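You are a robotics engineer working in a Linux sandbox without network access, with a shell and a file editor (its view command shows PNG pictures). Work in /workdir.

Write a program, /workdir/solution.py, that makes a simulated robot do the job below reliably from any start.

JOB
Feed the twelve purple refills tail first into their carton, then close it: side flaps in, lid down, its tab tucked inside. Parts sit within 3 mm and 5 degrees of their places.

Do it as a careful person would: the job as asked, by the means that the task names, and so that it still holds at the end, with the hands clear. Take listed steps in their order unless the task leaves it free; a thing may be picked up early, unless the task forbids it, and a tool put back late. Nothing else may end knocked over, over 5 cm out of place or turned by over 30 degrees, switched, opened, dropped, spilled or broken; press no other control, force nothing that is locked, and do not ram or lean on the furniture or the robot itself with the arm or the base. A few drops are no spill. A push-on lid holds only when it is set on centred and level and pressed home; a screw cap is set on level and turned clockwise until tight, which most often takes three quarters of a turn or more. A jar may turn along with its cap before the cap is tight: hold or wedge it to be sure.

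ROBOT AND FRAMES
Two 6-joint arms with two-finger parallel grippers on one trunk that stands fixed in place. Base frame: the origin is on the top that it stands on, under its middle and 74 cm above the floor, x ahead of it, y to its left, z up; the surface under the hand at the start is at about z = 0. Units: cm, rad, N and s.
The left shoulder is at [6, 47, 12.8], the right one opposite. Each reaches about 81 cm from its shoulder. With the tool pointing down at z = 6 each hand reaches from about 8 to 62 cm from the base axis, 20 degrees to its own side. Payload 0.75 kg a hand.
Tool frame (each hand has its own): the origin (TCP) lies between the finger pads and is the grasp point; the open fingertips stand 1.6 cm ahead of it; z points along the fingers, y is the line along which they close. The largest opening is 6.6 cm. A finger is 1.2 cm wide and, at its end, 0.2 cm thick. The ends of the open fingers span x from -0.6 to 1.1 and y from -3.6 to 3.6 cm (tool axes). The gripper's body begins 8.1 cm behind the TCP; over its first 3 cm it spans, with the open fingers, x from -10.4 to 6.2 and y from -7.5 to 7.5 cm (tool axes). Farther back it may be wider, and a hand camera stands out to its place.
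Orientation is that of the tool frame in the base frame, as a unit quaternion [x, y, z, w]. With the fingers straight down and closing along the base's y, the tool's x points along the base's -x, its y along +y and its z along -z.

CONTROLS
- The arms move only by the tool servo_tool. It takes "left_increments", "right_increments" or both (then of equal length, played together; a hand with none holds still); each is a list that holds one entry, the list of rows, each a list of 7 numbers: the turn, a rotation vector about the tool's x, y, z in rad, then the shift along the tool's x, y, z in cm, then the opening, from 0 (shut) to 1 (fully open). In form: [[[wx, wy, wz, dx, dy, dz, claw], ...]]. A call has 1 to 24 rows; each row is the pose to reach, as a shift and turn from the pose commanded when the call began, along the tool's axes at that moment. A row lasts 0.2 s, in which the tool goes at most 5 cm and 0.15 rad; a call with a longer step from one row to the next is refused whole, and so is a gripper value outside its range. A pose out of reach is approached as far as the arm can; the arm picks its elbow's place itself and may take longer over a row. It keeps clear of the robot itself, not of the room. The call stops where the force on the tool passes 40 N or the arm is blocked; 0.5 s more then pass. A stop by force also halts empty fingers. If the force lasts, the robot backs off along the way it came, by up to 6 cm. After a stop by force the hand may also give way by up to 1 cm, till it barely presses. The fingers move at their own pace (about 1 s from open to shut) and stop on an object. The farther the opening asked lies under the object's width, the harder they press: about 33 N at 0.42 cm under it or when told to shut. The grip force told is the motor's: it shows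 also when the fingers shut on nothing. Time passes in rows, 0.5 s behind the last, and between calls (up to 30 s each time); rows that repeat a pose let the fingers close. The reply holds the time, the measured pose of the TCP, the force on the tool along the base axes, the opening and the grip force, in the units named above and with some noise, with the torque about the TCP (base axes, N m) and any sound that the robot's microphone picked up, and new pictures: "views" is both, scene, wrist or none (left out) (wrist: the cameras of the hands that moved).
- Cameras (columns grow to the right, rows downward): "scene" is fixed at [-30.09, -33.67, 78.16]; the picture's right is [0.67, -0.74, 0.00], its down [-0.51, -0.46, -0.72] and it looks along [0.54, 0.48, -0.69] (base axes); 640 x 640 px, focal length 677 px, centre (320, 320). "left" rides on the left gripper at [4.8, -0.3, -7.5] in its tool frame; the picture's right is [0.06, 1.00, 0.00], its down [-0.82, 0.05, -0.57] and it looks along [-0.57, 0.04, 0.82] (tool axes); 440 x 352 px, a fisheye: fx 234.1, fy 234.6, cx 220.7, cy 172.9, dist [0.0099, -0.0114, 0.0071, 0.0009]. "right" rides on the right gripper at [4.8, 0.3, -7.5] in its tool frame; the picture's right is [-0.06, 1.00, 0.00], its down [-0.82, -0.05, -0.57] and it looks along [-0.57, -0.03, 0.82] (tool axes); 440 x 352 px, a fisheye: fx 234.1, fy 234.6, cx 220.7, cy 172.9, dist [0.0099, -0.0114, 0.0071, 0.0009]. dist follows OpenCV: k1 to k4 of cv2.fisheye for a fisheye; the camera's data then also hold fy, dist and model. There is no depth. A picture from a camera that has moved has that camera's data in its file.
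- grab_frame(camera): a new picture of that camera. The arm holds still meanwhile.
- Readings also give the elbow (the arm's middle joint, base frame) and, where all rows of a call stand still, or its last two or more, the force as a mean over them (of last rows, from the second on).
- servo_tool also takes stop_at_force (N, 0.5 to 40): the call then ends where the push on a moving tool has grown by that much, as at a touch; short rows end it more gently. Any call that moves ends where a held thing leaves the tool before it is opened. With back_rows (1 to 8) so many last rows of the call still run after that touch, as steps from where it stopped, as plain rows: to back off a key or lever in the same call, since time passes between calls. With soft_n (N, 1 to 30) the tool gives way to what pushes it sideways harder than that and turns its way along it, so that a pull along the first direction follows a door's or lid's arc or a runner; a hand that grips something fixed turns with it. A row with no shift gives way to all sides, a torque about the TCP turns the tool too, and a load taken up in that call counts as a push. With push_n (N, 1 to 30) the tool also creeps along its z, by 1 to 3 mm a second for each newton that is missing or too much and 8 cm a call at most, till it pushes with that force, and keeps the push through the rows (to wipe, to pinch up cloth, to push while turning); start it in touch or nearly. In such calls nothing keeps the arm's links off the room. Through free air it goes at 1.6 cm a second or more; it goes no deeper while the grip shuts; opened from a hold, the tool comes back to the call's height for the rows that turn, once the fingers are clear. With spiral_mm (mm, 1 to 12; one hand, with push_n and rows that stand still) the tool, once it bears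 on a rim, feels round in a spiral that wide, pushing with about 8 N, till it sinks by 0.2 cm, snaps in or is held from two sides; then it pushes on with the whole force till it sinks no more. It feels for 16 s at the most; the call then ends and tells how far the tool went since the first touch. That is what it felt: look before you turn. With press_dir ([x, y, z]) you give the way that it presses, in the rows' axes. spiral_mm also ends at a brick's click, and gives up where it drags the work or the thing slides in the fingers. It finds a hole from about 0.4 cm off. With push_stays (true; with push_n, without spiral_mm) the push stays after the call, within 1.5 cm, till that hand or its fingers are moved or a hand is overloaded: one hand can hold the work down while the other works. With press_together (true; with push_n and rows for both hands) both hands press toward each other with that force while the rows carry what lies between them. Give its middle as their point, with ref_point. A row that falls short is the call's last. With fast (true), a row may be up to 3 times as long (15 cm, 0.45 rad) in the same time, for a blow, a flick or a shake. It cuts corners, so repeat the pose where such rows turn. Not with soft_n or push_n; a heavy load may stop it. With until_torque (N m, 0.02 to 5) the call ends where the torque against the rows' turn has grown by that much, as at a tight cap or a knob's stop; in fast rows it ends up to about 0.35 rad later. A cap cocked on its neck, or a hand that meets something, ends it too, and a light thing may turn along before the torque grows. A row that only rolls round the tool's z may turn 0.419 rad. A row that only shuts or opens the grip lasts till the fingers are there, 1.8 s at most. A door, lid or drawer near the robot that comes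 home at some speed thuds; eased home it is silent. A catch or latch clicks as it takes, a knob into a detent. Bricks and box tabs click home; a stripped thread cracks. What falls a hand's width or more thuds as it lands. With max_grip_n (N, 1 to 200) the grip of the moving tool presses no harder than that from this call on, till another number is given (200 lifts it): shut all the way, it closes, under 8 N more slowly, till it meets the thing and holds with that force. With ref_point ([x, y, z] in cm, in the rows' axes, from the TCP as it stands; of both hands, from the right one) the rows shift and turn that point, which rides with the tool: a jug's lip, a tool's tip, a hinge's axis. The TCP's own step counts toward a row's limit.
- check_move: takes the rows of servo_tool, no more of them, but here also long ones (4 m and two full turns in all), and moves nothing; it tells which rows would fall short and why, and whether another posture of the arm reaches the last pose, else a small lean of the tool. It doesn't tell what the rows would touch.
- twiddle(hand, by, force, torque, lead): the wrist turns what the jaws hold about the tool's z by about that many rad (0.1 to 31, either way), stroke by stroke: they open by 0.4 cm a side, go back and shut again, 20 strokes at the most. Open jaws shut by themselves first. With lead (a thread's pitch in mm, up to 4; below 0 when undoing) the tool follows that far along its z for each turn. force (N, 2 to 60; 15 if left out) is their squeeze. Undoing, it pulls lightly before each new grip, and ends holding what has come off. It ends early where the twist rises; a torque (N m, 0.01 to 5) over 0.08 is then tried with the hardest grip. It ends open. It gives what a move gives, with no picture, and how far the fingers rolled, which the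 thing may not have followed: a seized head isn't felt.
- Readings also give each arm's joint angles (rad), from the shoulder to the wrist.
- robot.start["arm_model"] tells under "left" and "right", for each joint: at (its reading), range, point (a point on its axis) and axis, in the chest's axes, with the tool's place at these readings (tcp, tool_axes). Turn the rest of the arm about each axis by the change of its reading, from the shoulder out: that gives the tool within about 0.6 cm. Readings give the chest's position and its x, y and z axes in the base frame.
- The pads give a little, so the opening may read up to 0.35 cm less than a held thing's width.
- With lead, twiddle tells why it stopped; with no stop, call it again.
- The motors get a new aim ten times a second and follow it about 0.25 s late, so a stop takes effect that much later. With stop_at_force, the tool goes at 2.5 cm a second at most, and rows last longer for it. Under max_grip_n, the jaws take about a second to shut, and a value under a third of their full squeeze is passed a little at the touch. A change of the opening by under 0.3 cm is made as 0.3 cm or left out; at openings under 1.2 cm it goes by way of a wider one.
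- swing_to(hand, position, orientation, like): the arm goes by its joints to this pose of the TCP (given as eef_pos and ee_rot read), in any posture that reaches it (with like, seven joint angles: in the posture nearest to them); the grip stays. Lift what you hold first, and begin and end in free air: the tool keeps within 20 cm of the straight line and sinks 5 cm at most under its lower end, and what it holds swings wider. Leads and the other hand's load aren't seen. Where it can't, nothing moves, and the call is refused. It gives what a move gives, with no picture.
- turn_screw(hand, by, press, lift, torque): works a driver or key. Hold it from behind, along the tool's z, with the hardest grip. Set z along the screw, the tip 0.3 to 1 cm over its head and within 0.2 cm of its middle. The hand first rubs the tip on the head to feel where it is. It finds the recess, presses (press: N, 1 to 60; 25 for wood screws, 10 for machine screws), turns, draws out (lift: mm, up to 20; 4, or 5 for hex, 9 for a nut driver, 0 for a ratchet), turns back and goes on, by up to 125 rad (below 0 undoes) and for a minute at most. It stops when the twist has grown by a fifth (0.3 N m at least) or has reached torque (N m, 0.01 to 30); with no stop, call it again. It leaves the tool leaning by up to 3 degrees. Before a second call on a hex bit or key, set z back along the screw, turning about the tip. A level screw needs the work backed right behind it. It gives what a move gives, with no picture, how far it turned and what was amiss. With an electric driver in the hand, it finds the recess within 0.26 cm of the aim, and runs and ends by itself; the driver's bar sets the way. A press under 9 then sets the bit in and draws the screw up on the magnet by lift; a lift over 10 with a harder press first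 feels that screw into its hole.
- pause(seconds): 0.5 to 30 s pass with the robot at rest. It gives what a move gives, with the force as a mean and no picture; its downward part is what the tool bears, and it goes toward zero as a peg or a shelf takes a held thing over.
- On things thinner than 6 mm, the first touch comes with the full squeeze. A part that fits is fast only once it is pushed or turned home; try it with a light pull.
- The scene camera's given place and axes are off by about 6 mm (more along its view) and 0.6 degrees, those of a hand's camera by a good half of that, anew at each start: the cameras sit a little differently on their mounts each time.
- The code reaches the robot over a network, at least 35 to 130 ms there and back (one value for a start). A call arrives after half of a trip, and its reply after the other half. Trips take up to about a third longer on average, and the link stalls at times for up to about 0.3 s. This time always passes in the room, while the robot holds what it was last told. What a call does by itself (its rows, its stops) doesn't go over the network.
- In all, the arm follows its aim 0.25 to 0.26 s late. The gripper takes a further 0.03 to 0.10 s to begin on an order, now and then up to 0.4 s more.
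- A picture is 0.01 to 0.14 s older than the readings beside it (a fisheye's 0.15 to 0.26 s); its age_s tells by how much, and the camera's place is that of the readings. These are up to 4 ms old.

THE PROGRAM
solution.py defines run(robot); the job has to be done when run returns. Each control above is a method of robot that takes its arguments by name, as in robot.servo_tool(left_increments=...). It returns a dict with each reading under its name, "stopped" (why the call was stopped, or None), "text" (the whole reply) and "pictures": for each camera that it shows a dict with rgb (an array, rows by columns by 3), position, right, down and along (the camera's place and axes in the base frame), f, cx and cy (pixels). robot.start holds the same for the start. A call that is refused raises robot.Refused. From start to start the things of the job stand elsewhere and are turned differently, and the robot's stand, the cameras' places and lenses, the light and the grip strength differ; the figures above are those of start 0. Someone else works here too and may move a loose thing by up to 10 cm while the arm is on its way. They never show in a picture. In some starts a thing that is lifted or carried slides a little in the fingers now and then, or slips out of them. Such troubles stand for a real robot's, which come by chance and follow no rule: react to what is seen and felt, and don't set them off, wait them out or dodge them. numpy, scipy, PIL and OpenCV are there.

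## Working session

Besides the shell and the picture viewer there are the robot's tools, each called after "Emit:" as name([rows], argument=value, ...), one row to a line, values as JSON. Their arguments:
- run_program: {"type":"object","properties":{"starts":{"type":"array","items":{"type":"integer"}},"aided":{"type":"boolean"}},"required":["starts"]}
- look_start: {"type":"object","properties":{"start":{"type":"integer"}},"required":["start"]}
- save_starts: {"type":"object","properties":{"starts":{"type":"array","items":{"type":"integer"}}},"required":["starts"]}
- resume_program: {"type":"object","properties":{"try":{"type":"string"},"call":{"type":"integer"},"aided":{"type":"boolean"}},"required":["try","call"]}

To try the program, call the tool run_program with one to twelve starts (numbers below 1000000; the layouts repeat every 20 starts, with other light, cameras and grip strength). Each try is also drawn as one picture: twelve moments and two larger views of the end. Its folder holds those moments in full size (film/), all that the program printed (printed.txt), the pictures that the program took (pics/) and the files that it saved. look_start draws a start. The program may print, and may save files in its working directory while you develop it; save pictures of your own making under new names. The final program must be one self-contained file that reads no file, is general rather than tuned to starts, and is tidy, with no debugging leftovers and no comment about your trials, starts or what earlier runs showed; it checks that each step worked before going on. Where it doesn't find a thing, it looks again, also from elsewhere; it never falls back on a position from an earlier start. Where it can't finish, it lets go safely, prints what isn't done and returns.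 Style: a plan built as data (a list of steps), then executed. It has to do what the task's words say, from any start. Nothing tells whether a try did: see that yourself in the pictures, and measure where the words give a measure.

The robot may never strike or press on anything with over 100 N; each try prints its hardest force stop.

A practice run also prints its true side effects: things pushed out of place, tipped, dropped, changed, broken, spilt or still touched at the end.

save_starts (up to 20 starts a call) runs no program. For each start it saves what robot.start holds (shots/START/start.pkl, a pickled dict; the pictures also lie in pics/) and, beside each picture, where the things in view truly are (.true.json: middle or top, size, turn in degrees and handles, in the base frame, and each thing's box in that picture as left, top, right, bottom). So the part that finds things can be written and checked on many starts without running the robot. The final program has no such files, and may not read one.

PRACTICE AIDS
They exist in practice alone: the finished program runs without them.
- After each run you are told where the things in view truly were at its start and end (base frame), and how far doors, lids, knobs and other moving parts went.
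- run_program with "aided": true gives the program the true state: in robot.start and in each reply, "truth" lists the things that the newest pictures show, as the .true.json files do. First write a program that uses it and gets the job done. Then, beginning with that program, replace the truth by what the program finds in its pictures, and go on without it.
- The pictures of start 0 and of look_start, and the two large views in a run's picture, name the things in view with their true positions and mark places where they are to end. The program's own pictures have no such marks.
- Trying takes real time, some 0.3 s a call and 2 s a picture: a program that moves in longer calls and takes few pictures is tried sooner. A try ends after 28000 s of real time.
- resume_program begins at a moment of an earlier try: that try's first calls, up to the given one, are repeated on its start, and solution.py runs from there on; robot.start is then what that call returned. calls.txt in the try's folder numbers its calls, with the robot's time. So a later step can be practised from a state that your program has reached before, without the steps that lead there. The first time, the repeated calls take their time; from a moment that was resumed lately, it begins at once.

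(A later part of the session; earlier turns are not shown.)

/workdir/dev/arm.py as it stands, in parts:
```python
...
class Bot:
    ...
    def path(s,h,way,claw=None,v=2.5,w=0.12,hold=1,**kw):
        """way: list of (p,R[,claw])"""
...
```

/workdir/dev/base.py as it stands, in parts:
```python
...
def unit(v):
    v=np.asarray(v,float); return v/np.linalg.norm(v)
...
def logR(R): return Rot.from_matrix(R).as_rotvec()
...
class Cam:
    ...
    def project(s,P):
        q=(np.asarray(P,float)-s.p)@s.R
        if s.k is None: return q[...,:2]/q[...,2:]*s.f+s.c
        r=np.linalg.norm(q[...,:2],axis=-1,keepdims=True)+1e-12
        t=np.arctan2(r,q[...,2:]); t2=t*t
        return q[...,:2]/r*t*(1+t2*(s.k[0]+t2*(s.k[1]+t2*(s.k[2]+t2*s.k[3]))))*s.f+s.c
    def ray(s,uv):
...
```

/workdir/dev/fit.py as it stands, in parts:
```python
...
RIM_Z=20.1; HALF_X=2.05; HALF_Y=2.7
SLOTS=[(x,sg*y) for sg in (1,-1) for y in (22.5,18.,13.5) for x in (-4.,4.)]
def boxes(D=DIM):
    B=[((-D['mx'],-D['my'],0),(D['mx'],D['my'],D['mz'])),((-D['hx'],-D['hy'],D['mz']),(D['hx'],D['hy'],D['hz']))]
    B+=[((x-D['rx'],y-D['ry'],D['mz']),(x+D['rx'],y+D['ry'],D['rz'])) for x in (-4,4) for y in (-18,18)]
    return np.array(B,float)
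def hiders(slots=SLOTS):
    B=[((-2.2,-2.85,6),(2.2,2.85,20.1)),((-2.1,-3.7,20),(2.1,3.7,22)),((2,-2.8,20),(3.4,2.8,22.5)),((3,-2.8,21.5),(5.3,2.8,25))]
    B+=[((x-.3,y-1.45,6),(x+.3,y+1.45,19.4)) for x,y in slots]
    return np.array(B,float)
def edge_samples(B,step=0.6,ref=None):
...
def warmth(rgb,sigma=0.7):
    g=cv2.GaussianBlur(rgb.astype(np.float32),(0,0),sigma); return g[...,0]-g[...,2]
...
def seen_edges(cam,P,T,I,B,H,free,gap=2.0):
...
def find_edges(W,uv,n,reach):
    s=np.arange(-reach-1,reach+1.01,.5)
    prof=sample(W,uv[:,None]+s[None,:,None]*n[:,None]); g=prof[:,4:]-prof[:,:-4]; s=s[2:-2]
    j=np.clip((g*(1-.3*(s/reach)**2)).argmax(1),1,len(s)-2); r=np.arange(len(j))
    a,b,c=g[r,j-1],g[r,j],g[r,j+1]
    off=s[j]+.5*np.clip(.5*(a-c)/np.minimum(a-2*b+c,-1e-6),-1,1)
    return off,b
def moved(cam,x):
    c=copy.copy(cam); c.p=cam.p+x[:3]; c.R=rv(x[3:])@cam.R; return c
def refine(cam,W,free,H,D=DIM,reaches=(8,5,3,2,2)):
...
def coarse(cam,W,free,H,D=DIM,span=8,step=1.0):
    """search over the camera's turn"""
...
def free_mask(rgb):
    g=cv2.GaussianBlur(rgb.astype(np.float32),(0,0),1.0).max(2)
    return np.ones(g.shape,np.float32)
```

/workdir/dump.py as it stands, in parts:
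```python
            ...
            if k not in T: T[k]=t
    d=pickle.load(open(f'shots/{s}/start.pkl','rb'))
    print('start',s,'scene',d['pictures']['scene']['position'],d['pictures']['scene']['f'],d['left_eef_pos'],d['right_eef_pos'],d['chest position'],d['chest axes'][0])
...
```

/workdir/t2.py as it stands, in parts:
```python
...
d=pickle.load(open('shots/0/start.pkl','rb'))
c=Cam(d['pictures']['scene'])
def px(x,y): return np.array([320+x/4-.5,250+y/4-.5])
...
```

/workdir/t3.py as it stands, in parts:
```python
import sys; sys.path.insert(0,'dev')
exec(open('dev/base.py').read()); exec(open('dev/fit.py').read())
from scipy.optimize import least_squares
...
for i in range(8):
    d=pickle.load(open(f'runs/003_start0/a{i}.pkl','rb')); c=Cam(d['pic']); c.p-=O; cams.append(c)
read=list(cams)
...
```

View /workdir/v/a.png

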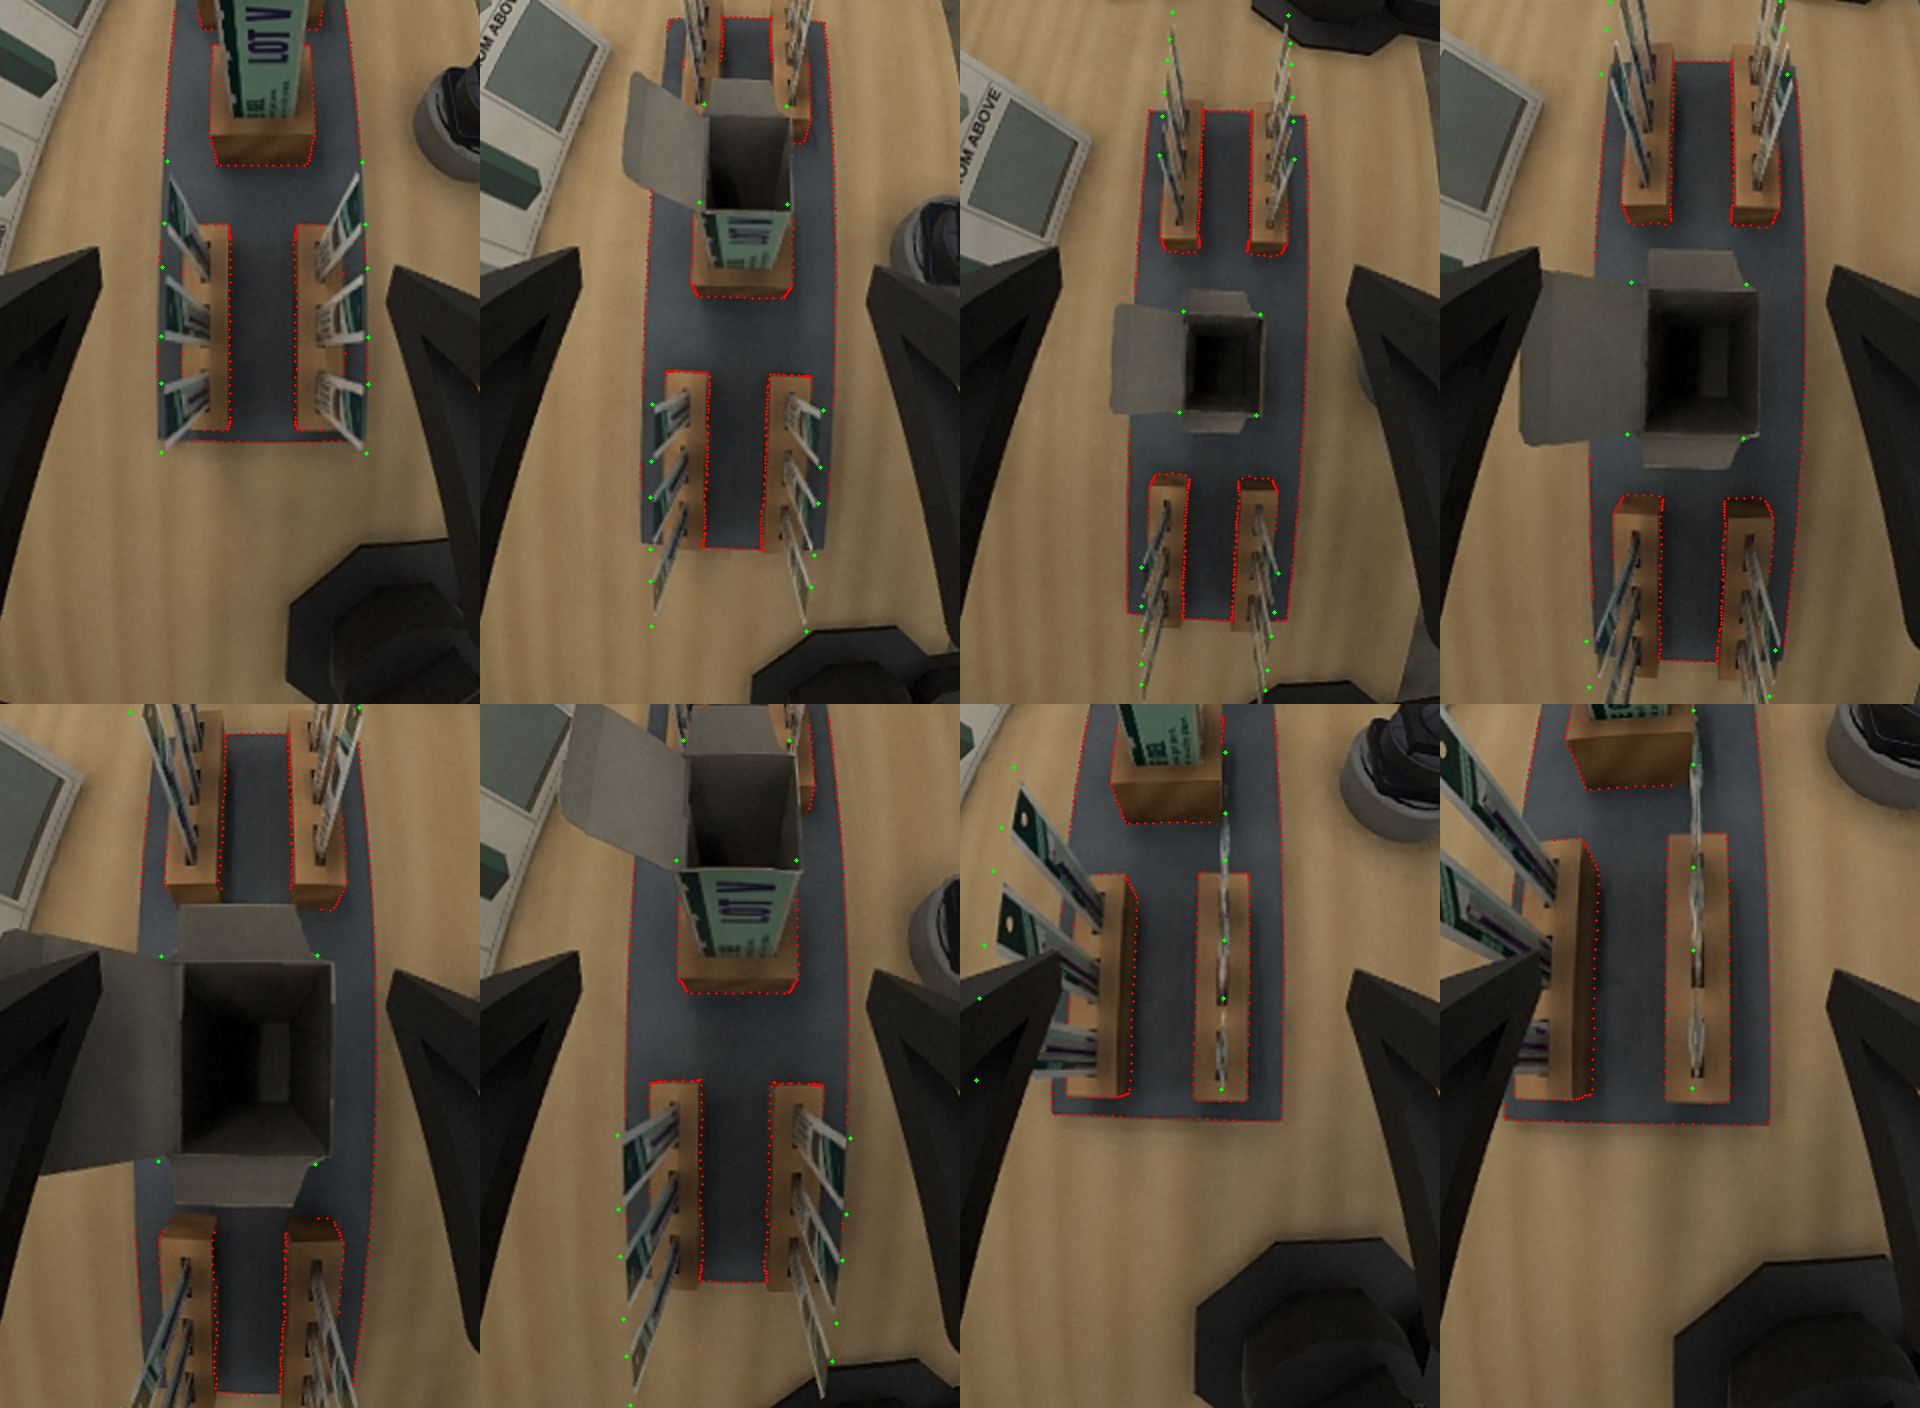

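```bash
cd /workdir; sed -i "s/B=\[((-D\['mx'\],-D\['my'\],0),/B=[((-D['mx'],-D['my'],D['mz']-.001),/" dev/fit.py; cat > t4.py <<'E'
import sys; sys.path.insert(0,'dev')
exec(open('dev/base.py').read()); exec(open('dev/fit.py').read())
from scipy.optimize import least_squares
from scipy.sparse import lil_matrix
np.set_printoptions(precision=2,suppress=True,linewidth=150)
H=hiders()
Y0={s:.5 for s in range(20)}; Y0.update({6:5.5,16:5.5,7:-4.5,12:-4.5,13:-4.5,14:-4.5})
cams=[]
for i in range(8):
    d=pickle.load(open(f'runs/003_start0/a{i}.pkl','rb')); c=Cam(d['pic']); c.p-=[18.8,.5,0]; cams.append(c)
for s in range(20):
    d=pickle.load(open(f'shots/{s}/start.pkl','rb')); c=Cam(d['pictures']['scene']); c.p-=[18.8,Y0[s],0]; cams.append(c)
read=list(cams)
D=dict(mx=8.5,my=27.,mz=0.3,hx=3.7,hy=4.3,hz=6.3,rx=1.55,ry=7.2,rz=5.3); keys=list(D); N=len(keys)
for it in range(5):
    out=[]
    for i,c in enumerate(cams):
        W=warmth(c.rgb); fr=free_mask(c.rgb)
        if it==0: c=coarse(c,W,fr,H,D,*((8,1.) if i<8 else (1.5,.25)))
        if i<8: cams[i],o=refine(c,W,fr,H,D)
        else:
            B=boxes(D); P,T,I=edge_samples(B); k,uv,n=seen_edges(c,P,T,I,B,H,fr); off,g=find_edges(W,uv,n,5 if it<2 else 3)
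            ok=g>.3*np.percentile(g,75); o=dict(k=k[ok],q=(uv+off[:,None]*n)[ok],n=n[ok],res=off); cams[i]=c
        out.append(o)
    ref=boxes(D)
    def f(x):
        DD={**D,**dict(zip(keys,x[:N]))}; P,_,_=edge_samples(boxes(DD),ref=ref); r=[]
        for i,(c,o) in enumerate(zip(cams,out)):
            c=moved(c,x[N+6*i:N+6+6*i]); r.append(((c.project(P[o['k']])-o['q'])*o['n']).sum(1)); r.append((c.p-read[i].p)*(.5 if i>=8 else .1))
        return np.concatenate(r)
    x=np.r_[[D[k] for k in keys],np.zeros(6*len(cams))]
    rows=np.concatenate([np.full(len(o['k'])+3,i) for i,o in enumerate(out)]); pri=np.concatenate([np.r_[np.zeros(len(o['k'])),1,1,1] for o in out])>0
    for _ in range(2):
        r0=f(x); J=np.zeros((len(r0),len(x)))
        for j in range(N): e=np.zeros(len(x)); e[j]=1e-4; J[:,j]=(f(x+e)-r0)/1e-4
        for j in range(6):
            e=np.zeros(len(x)); e[N+j::6]=1e-5; J[np.arange(len(r0)),N+6*rows+j]=(f(x+e)-r0)/1e-5
        dx=np.zeros(len(x))
        for _ in range(12):
            w=np.where(pri,4,1/(1+((r0+J@dx)/.5)**2)); dx=-np.linalg.solve(J.T@(J*w[:,None]),J.T@(w*r0))
        x+=dx
    D.update(zip(keys,x[:N])); cams=[moved(c,x[N+6*i:N+6+6*i]) for i,c in enumerate(cams)]
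    print({k:round(float(v),2) for k,v in D.items()},np.median(abs(f(x))))
ims=[]
for i,(c,c0,o) in enumerate(zip(cams,read,out)):
    print(c0.p,c.p-c0.p,np.degrees(logR(c.R@c0.R.T)),len(o['k']),np.median(abs(o['res'])))
    im=cv2.resize(c.rgb,None,fx=2,fy=2,interpolation=cv2.INTER_CUBIC)
    P,T,I=edge_samples(boxes(D),.3)
    for u in c.project(P): cv2.circle(im,tuple(int(v*2+1) for v in u),0,(255,0,0),-1)
    for u in c.project(np.array([[a*HALF_X,b*HALF_Y,RIM_Z] for a in (-1,1) for b in (-1,1)]+[[x,y+e*1.35,19.3] for x,y in SLOTS for e in (-1,1)])): cv2.circle(im,tuple(int(v*2+1) for v in u),2,(0,255,0),-1)
    ims.append(im[:,200:680] if i<8 else im)
cv2.imwrite('v/a.png',np.vstack([np.hstack([ims[0],ims[3],ims[6]]),np.hstack([ims[8][450:1200,440:1180],ims[9][450:1200,280:980]])])[...,::-1])
pickle.dump((cams,D),open('ba.pkl','wb'))
E
python3 t4.py
```

```text
{'mx': 8.47, 'my': 26.95, 'mz': 0.77, 'hx': 3.76, 'hy': 4.16, 'hz': 6.84, 'rx': 1.55, 'ry': 7.17, 'rz': 5.88} 0.9909315665614726
{'mx': 8.47, 'my': 26.94, 'mz': 0.77, 'hx': 3.77, 'hy': 4.16, 'hz': 6.84, 'rx': 1.55, 'ry': 7.17, 'rz': 5.89} 0.1166214968784352
{'mx': 8.47, 'my': 26.94, 'mz': 0.77, 'hx': 3.77, 'hy': 4.16, 'hz': 6.84, 'rx': 1.55, 'ry': 7.17, 'rz': 5.89} 0.1156453813287787
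{'mx': 8.47, 'my': 26.94, 'mz': 0.77, 'hx': 3.77, 'hy': 4.16, 'hz': 6.84, 'rx': 1.55, 'ry': 7.17, 'rz': 5.89} 0.11584067919022213
{'mx': 8.47, 'my': 26.94, 'mz': 0.77, 'hx': 3.77, 'hy': 4.16, 'hz': 6.84, 'rx': 1.55, 'ry': 7.17, 'rz': 5.89} 0.11584846613767588
[ 0.4  20.31 38.44] [-0.17 -0.3  -0.62] [ 2.82 -4.55 -2.11] 379 0.16010595339221395
[ 0.39 10.48 42.06] [-0.18 -0.44 -0.46] [ 1.68 -4.37 -1.11] 585 0.17105191156704863
[ 0.51  0.75 45.94] [-0.47 -0.54 -0.35] [ 1.18 -4.51 -0.44] 662 0.155375991866067
[ 0.6   0.52 37.53] [-0.74 -0.48 -0.42] [ 1.24 -4.91 -1.69] 501 0.18054891811560286
[ 0.5   0.68 33.09] [-0.91 -0.46 -0.41] [ 1.23 -5.02 -2.29] 446 0.15068151757061657
[ 0.45 10.05 36.13] [-0.53 -0.33 -0.49] [ 1.56 -4.65 -1.9 ] 399 0.11727501936077281
[-3.69 23.38 34.52] [-0.2  -0.27 -0.56] [ 2.37 -4.46 -1.49] 384 0.12203397324103532
[-3.76 23.57 29.69] [-0.39 -0.27 -0.57] [ 2.52 -4.61 -2.13] 327 0.10820017698694459
[-48.89 -34.17  78.16] [-0.12  0.33 -0.25] [0.01 0.17 0.19] 452 0.12937527894973755
[-50.95  35.43  81.27] [-0.17  0.05  0.14] [-0.37 -0.17 -0.17] 459 0.08403832465410233
[-37.46 -55.22  78.05] [ 0.43  0.1  -0.19] [-0.58  0.16 -0.58] 449 0.08006115257740021
[-98.22  96.99 106.99] [ 0.93 -1.06 -0.23] [-0.83  0.47  0.31] 387 0.17285190522670746
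[-56.53  42.44  71.55] [-0.15  0.29 -0.46] [0.05 0.56 0.19] 407 0.23304542899131775
[-50.28  52.46  61.2 ] [ 0.38 -0.62  0.26] [ 0.01  0.49 -0.25] 403 0.1316235214471817
[-71.88 -62.33  95.27] [ 0.77  0.03 -0.55] [ 0.04 -0.64 -0.04] 412 0.16369956731796265
[-49.1  -37.92  85.  ] [ 0.28  0.53 -0.27] [0.35 0.62 0.26] 484 0.08645518124103546
[-35.89 -40.32  82.89] [0.15 0.29 0.08] [-0.1   0.07  0.09] 466 0.08329017087817192
[-51.79 -56.02  63.75] [ 0.54 -0.63  0.24] [-0.21  0.4   0.04] 401 0.13002324104309082
[-40.57 -69.59  54.72] [ 0.14  1.28 -0.06] [ 0.68  0.76 -0.12] 418 0.12411471456289291
[-32.82 -55.64  76.47] [-0.07 -0.11 -0.3 ] [-0.1  -0.17 -0.13] 483 0.10145299881696701
[-41.75  44.46  82.55] [0.11 0.2  0.67] [-0.61  0.13 -0.37] 458 0.12403485924005508
[-32.85 -44.38  88.14] [-0.19 -0.14 -0.25] [-0.22  0.16 -0.05] 518 0.10324116796255112
[-39.78 -28.72  96.8 ] [-0.49 -0.32  0.63] [-0.23  0.08  0.43] 561 0.1251777708530426
[-43.07 -57.49  67.85] [-0.26  0.98 -0.71] [ 0.28 -0.45 -0.05] 444 0.07834025472402573
[-40.06 -58.06  94.16] [-0.02 -0.45  0.21] [-0.44  0.22 -0.08] 502 0.11355940997600555
[-52.49 -44.55  69.2 ] [ 0.02 -0.56  0.65] [-0.58  0.57 -0.25] 406 0.12413132935762405
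[-44.83  27.73  87.93] [-0.73  0.06  0.51] [-0.02  0.53  0.14] 526 0.12037428840994835
[-40.88  42.1   81.88] [-0.04 -0.39  0.04] [ 0.07 -0.09 -0.12] 503 0.09311473369598389
```

View /workdir/v/a.png

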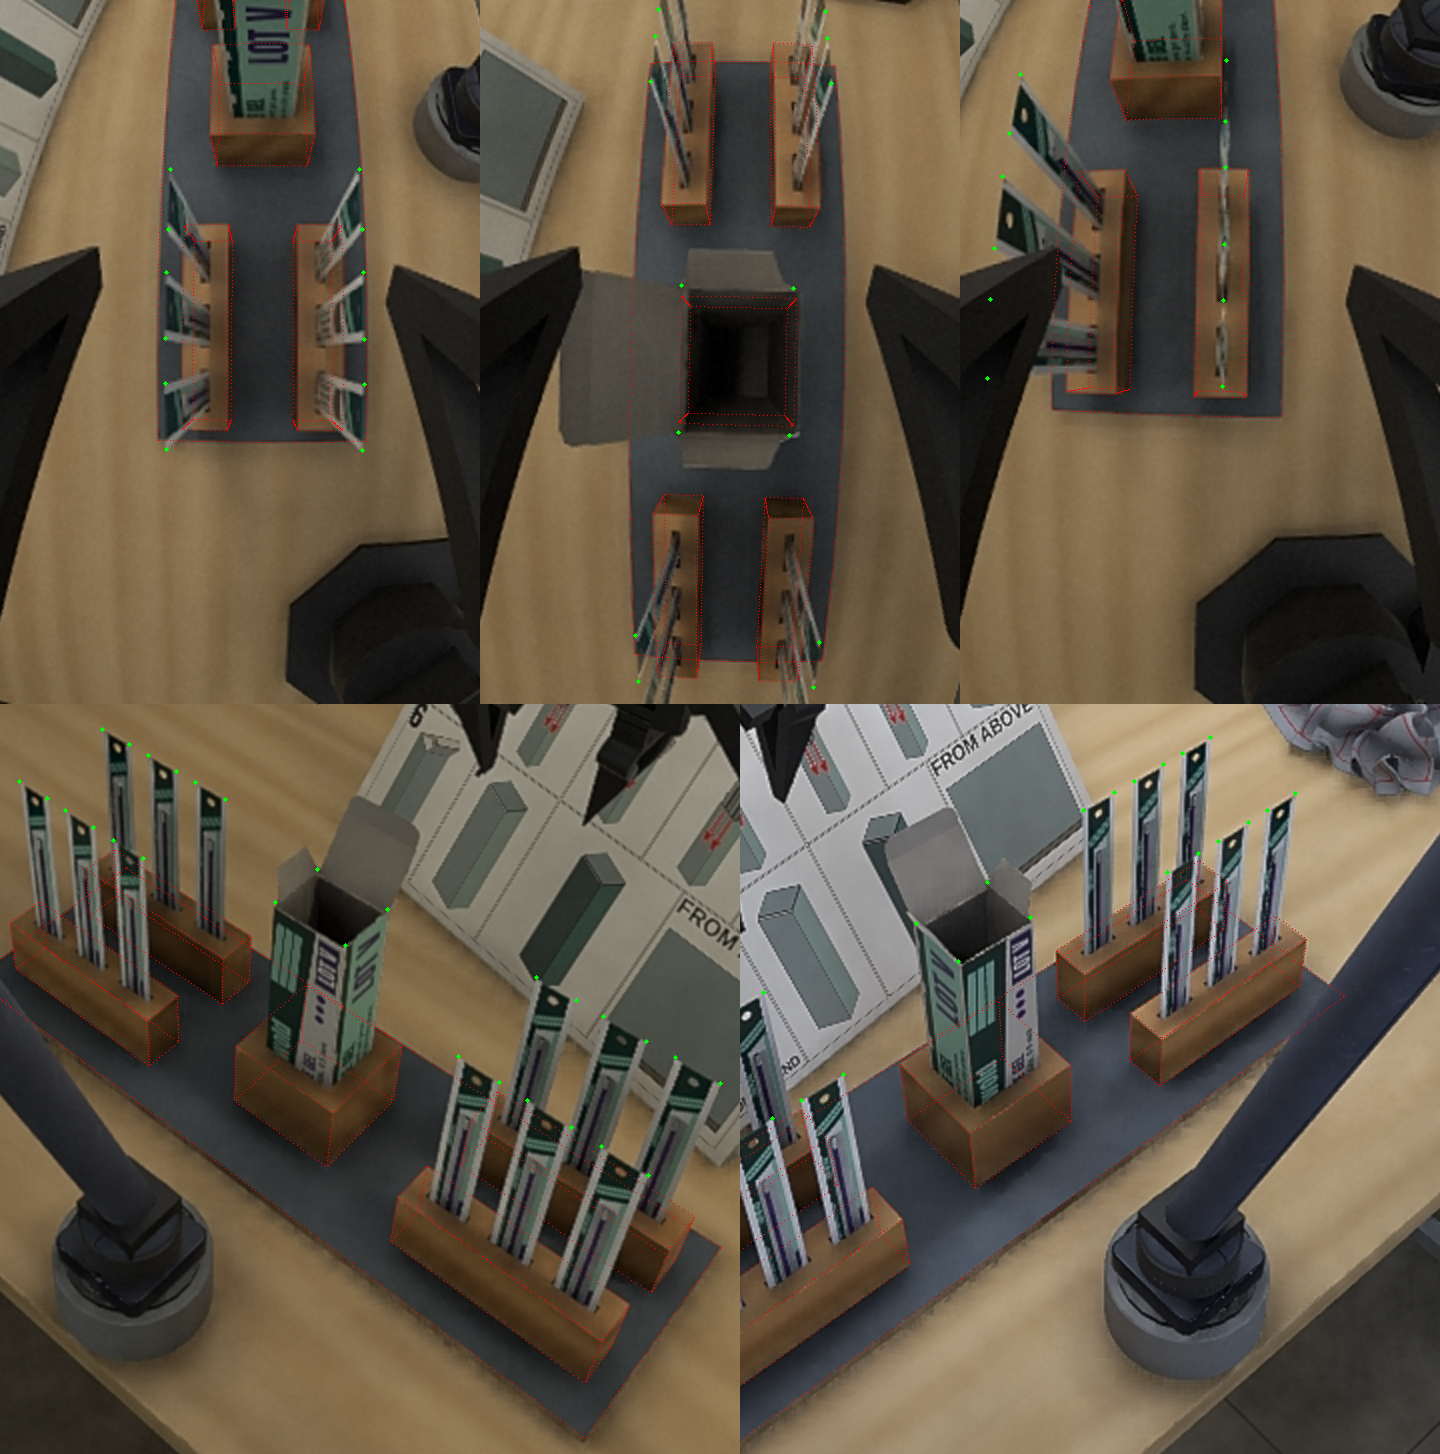

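```bash
cd /workdir; cat > t5.py <<'E'
import sys; sys.path.insert(0,'dev')
exec(open('dev/base.py').read())
np.set_printoptions(precision=3,suppress=True,linewidth=150)
ims=[]
for s in range(20):
    d=pickle.load(open(f'shots/{s}/start.pkl','rb'))
    for h in ('left','right'):
        c=Cam(d['pictures'][h]); R=Rot.from_quat(d[h+'_ee_rot']).as_matrix(); p=np.array(d[h+'_eef_pos'])
        if s<6: print(s,h,R.T@(c.p-p),(R.T@c.R).T.ravel(),c.f,c.c,c.k,c.rgb.shape)
        if s<6:
            im=cv2.resize((255*(c.rgb/255)**.6).astype(np.uint8),None,fx=1.2,fy=1.2,interpolation=cv2.INTER_CUBIC)
            for u in c.project(p+np.array([[x,y,1.6] for x in (-.6,.6) for y in (-3.3,3.3,3.5,-3.5)]+[[0,0,0]])@R.T): cv2.circle(im,tuple(int(v*1.2+.5) for v in u),1,(255,0,0),-1)
            ims.append(im)
cv2.imwrite('v/a.png',np.vstack([np.hstack(ims[i:i+3]) for i in range(0,12,3)])[...,::-1])
E
python3 t5.py
```

```text
0 left [ 4.779 -0.367 -7.58 ] [ 0.062  0.998  0.001 -0.816  0.051 -0.575 -0.574  0.035  0.818] [234.1 234.6] [220.7 172.9] [ 0.01  -0.011  0.007  0.001] (352, 440, 3)
0 right [ 4.851  0.301 -7.369] [-0.059  0.998  0.    -0.818 -0.048 -0.573 -0.572 -0.034  0.819] [234.1 234.6] [220.7 172.9] [ 0.01  -0.011  0.007  0.001] (352, 440, 3)
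1 left [ 4.764 -0.352 -7.58 ] [ 0.059  0.998 -0.001 -0.817  0.048 -0.575 -0.574  0.035  0.818] [234.1 234.6] [220.7 172.9] [ 0.01  -0.011  0.007  0.001] (352, 440, 3)
1 right [ 4.846  0.309 -7.408] [-0.062  0.998 -0.001 -0.816 -0.051 -0.576 -0.574 -0.035  0.818] [234.1 234.6] [220.7 172.9] [ 0.01  -0.011  0.007  0.001] (352, 440, 3)
2 left [ 4.79  -0.232 -7.568] [ 0.059  0.998  0.001 -0.816  0.049 -0.575 -0.574  0.033  0.818] [234.1 234.6] [220.7 172.9] [ 0.01  -0.011  0.007  0.001] (352, 440, 3)
2 right [ 4.752  0.275 -7.409] [-0.059  0.998  0.    -0.817 -0.048 -0.575 -0.574 -0.035  0.818] [234.1 234.6] [220.7 172.9] [ 0.01  -0.011  0.007  0.001] (352, 440, 3)
3 left [ 4.845 -0.232 -7.597] [ 0.06   0.998  0.001 -0.818  0.05  -0.574 -0.573  0.033  0.819] [234.1 234.6] [220.7 172.9] [ 0.01  -0.011  0.007  0.001] (352, 440, 3)
3 right [ 4.742  0.295 -7.379] [-0.061  0.998 -0.001 -0.817 -0.05  -0.575 -0.574 -0.034  0.818] [234.1 234.6] [220.7 172.9] [ 0.01  -0.011  0.007  0.001] (352, 440, 3)
4 left [ 4.754 -0.351 -7.58 ] [ 0.062  0.998  0.001 -0.817  0.052 -0.575 -0.574  0.035  0.818] [234.1 234.6] [220.7 172.9] [ 0.01  -0.011  0.007  0.001] (352, 440, 3)
4 right [ 4.827  0.29  -7.397] [-0.06   0.998  0.    -0.818 -0.049 -0.574 -0.573 -0.034  0.819] [234.1 234.6] [220.7 172.9] [ 0.01  -0.011  0.007  0.001] (352, 440, 3)
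5 left [ 4.745 -0.262 -7.559] [ 0.062  0.998 -0.    -0.817  0.05  -0.574 -0.573  0.036  0.819] [234.1 234.6] [220.7 172.9] [ 0.01  -0.011  0.007  0.001] (352, 440, 3)
5 right [ 4.797  0.214 -7.398] [-0.058  0.998 -0.001 -0.817 -0.048 -0.575 -0.574 -0.033  0.818] [234.1 234.6] [220.7 172.9] [ 0.01  -0.011  0.007  0.001] (352, 440, 3)
```

View /workdir/v/a.png

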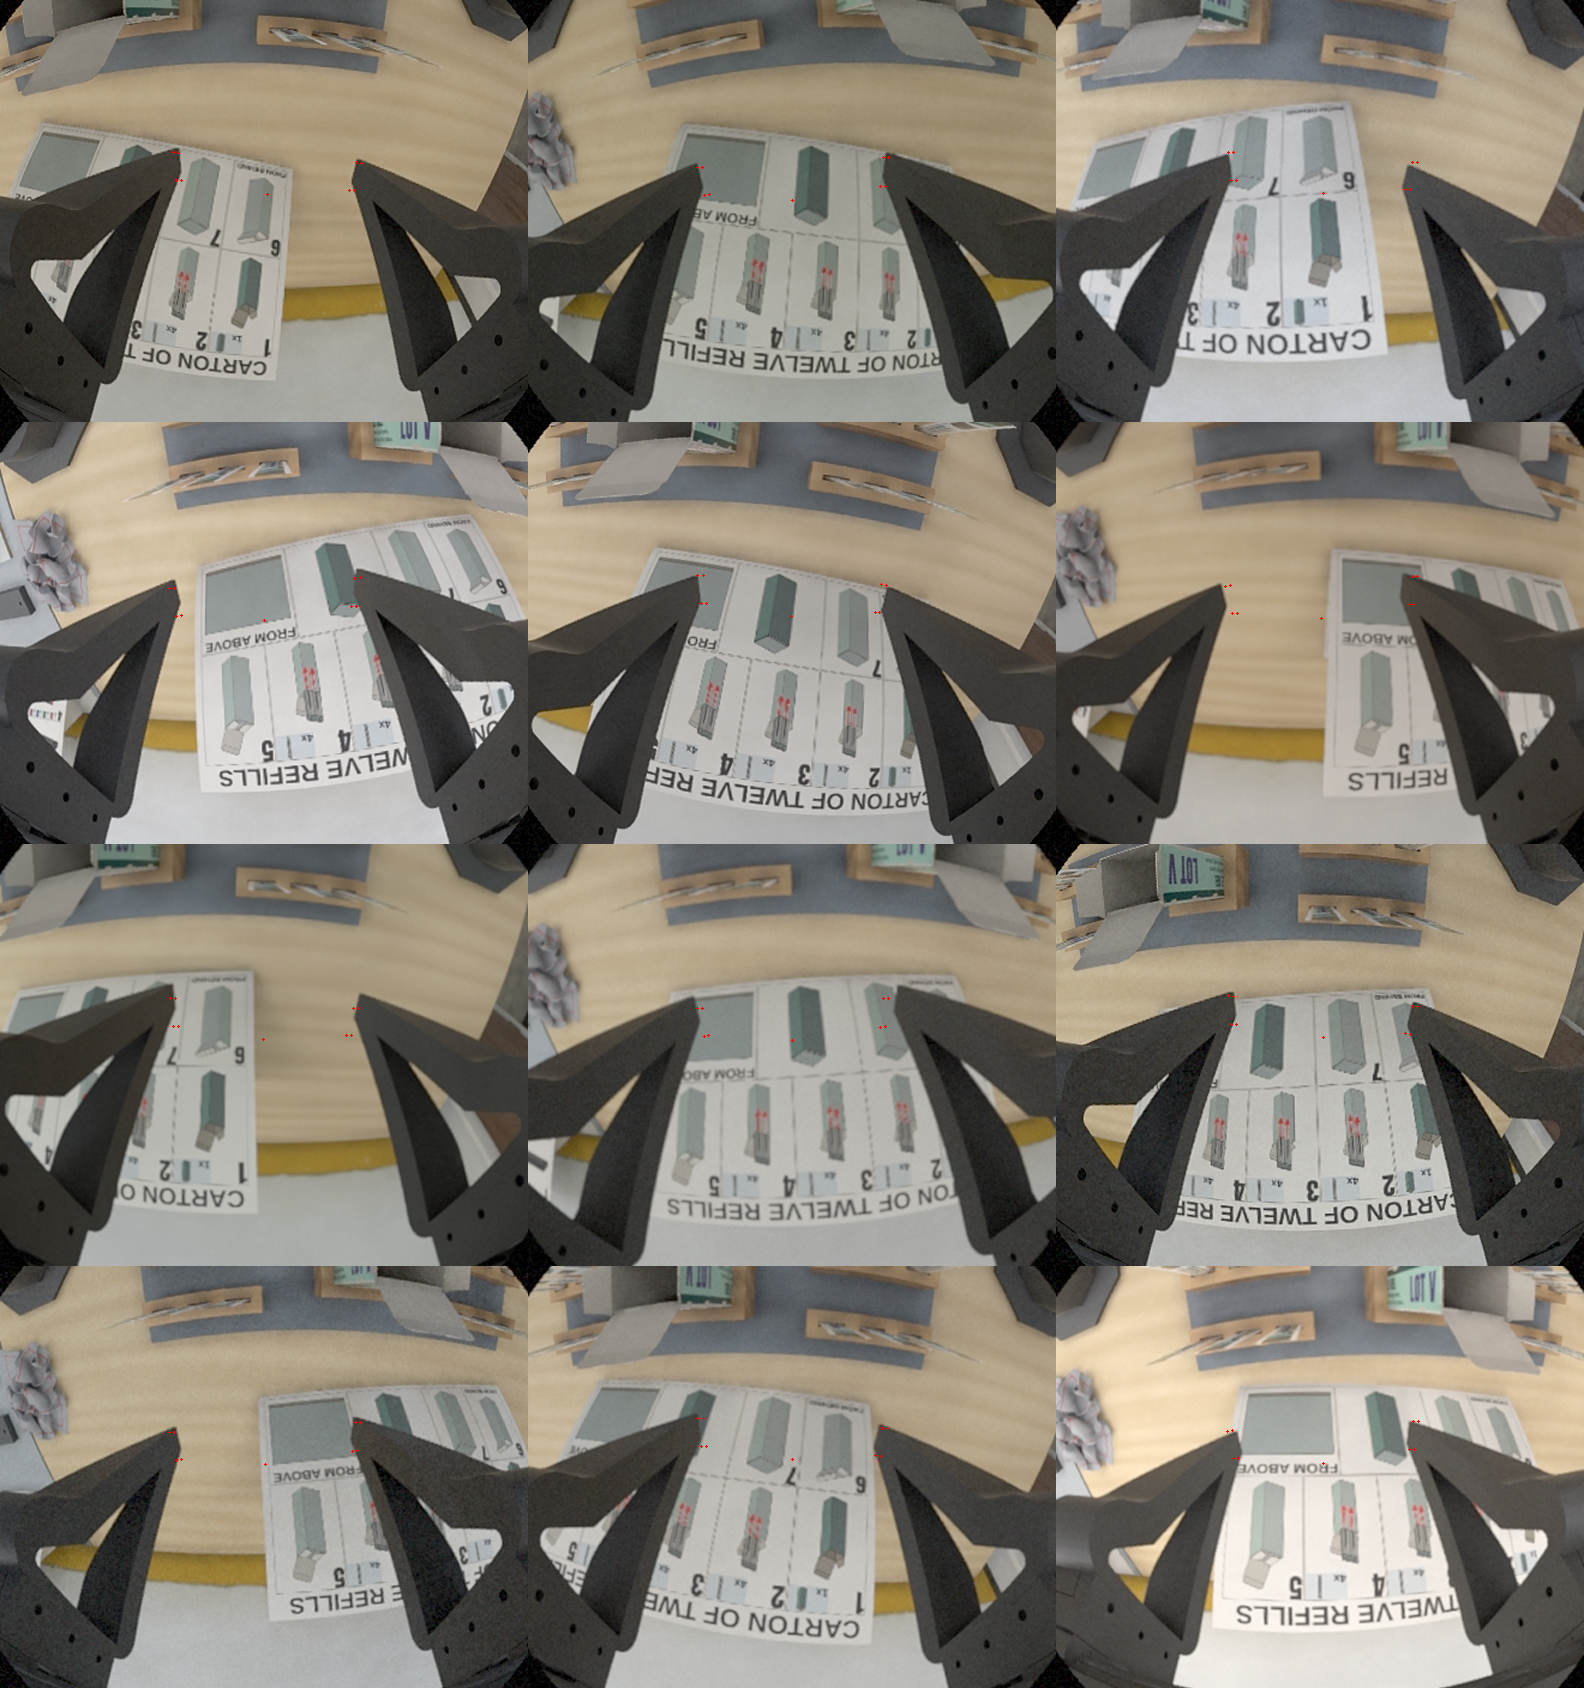

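```bash
cd /workdir; cat > t6.py <<'E'
import sys; sys.path.insert(0,'dev')
exec(open('dev/base.py').read()); exec(open('dev/fit.py').read())
from scipy.optimize import least_squares
np.set_printoptions(precision=3,suppress=True,linewidth=150)
cams=[];acc={'left':[],'right':[]}
for s in range(20):
    d=pickle.load(open(f'shots/{s}/start.pkl','rb'))
    for h in ('left','right'):
        c=Cam(d['pictures'][h]); R=Rot.from_quat(d[h+'_ee_rot']).as_matrix(); p=np.array(d[h+'_eef_pos'])
        c.p=R.T@(c.p-p); c.R=R.T@c.R; cams.append(c); acc[h].append(np.r_[c.p,logR(c.R)])
for h in acc: print(h,np.mean(acc[h],0),np.std(acc[h],0))
c=cams[0]
def on(u,ax,v): d=c.ray(np.array(u)/1.2); return c.p+d*(v-c.p[ax])/d[ax]
print(on([178,149],2,1.6),on([180,170],2,1.6),on([118,345],1,-3.3),on([110,172],0,1.5),on([358,160],2,1.6),on([353,181],2,1.6),on([400,355],1,3.3),on([420,190],0,1.5))
V=np.array([[1.5,5.3,-1.3],[.6,3.35,1.6],[-.3,3.3,1.6],[-2,3.3,-5.]])
V[0]=on([420,190],0,1.5); V[3]=on([400,355],1,3.3)
segs=[(0,1,np.linspace(.05,.92,14)),(1,2,np.linspace(.25,.75,5)),(2,3,np.linspace(.04,.95,24))]
def pts(V):
    P=[];T=[]
    for m in (1,-1):
        W=V*[1,m,1]
        for a,b,t in segs: P.append(W[a]+t[:,None]*(W[b]-W[a])); T.append(np.tile(m*unit(W[b]-W[a]),(len(t),1)))
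    return np.concatenate(P),np.concatenate(T)
X=np.zeros((40,6))
Ls=[np.sqrt(cv2.GaussianBlur(c.rgb.astype(np.float32),(0,0),.7).mean(2)) for c in cams]
for it,reach in enumerate((14,8,4,2,2)):
    obs=[]
    P,T=pts(V)
    for c,x,L in zip(cams,X,Ls):
        c=moved(c,x); uv=c.project(P); t=c.project(P+.02*T)-uv; n=np.stack([-t[:,1],t[:,0]],1); n/=np.linalg.norm(n,axis=1)[:,None]
        off,g=find_edges(L,uv,n,reach); obs.append((uv+off[:,None]*n,n,g>.3*np.median(g)))
    def f(z):
        Vv=z[:12].reshape(4,3); P,_=pts(Vv); Z=z[12:].reshape(40,6); r=[]
        for c,x,(q,n,ok) in zip(cams,Z,obs):
            e=((moved(c,x).project(P)-q)*n).sum(1)*ok; r.append(np.sign(e)*np.sqrt(np.log1p((e/.5)**2))*1.5); r.append(x/[.2,.2,.2,.0035,.0035,.0035])
        r.append([(Vv[1,2]-1.6)*30,(Vv[2,2]-1.6)*30,(Vv[2,1]-3.3)*30,(Vv[0,0]-1.5)*5,(Vv[0,1]-5.3)*50,(Vv[3,1]-3.3)*5,(Vv[3,2]+4.5)*50])
        return np.concatenate(r)
    m=len(P)+6; S=np.zeros((40*m+7,252),bool); S[:,:12]=1
    for i in range(40): S[i*m:(i+1)*m,12+6*i:18+6*i]=1
    r=least_squares(f,np.r_[V.ravel(),X.ravel()],jac_sparsity=S,x_scale=np.r_[np.ones(12),np.tile([1,1,1,.05,.05,.05],40)],max_nfev=25)
    V=r.x[:12].reshape(4,3); X=r.x[12:].reshape(40,6); print(V.ravel(),np.median(abs(r.fun))/3)
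print(X.mean(0),X.std(0)); print(X[:6])
ims=[]
for c,x in list(zip(cams,X))[:4]:
    im=cv2.resize((255*(c.rgb/255)**.6).astype(np.uint8),None,fx=2,fy=2,interpolation=cv2.INTER_CUBIC)
    for u in moved(c,x).project(pts(V)[0]): cv2.circle(im,tuple(int(v*2+1) for v in u),1,(255,0,0),-1)
    ims.append(im[200:])
cv2.imwrite('v/a.png',np.vstack([np.hstack(ims[i:i+2]) for i in range(0,4,2)])[...,::-1])
E
time python3 t6.py
```

```text
left [ 4.789 -0.289 -7.578 -0.49  -0.462  1.459] [0.04  0.057 0.017 0.001 0.001 0.001]
right [ 4.792  0.293 -7.387 -0.469 -0.498  1.575] [0.039 0.031 0.017 0.001 0.001 0.001]
[ 0.723 -3.28   1.6  ] [-0.142 -3.278  1.6  ] [-0.901 -3.3   -5.103] [ 1.5   -4.242 -1.654] [0.701 3.354 1.6  ] [-0.205  3.358  1.6  ] [-1.201  3.3   -5.002] [ 1.5    4.048 -1.715]
[ 1.41   5.283 -1.823  0.868  3.33   1.61  -0.14   3.313  1.576 -2.105  3.795 -4.506] 0.12556867476728392
[ 1.737  5.298 -2.804  0.859  3.33   1.631 -0.106  3.287  1.538 -2.075  3.776 -4.5  ] 0.10522019422781433
[ 1.87   5.301 -3.222  0.858  3.33   1.636 -0.101  3.284  1.53  -2.055  3.765 -4.5  ] 0.09451813482869785
[ 1.852  5.298 -3.17   0.858  3.332  1.638 -0.104  3.286  1.531 -2.071  3.774 -4.5  ] 0.09050104587195
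[ 1.852  5.299 -3.171  0.858  3.332  1.637 -0.105  3.286  1.532 -2.067  3.772 -4.5  ] 0.0894773481532356
[-0.009  0.042  0.028 -0.003  0.     0.   ] [0.279 0.187 0.447 0.003 0.004 0.003]
[[ 0.123 -0.031 -0.158 -0.001  0.001 -0.003]
 [-0.099  0.039  0.242 -0.001  0.004  0.001]
 [ 0.338  0.194  0.002  0.004  0.001 -0.005]
 [-0.061 -0.047 -0.172 -0.001  0.001  0.003]
 [ 0.081 -0.074  0.549 -0.005 -0.004 -0.005]
 [ 0.146  0.274 -0.044 -0.007  0.001 -0.007]]
real	0m5.799s
user	0m5.688s
sys	0m0.154s
```

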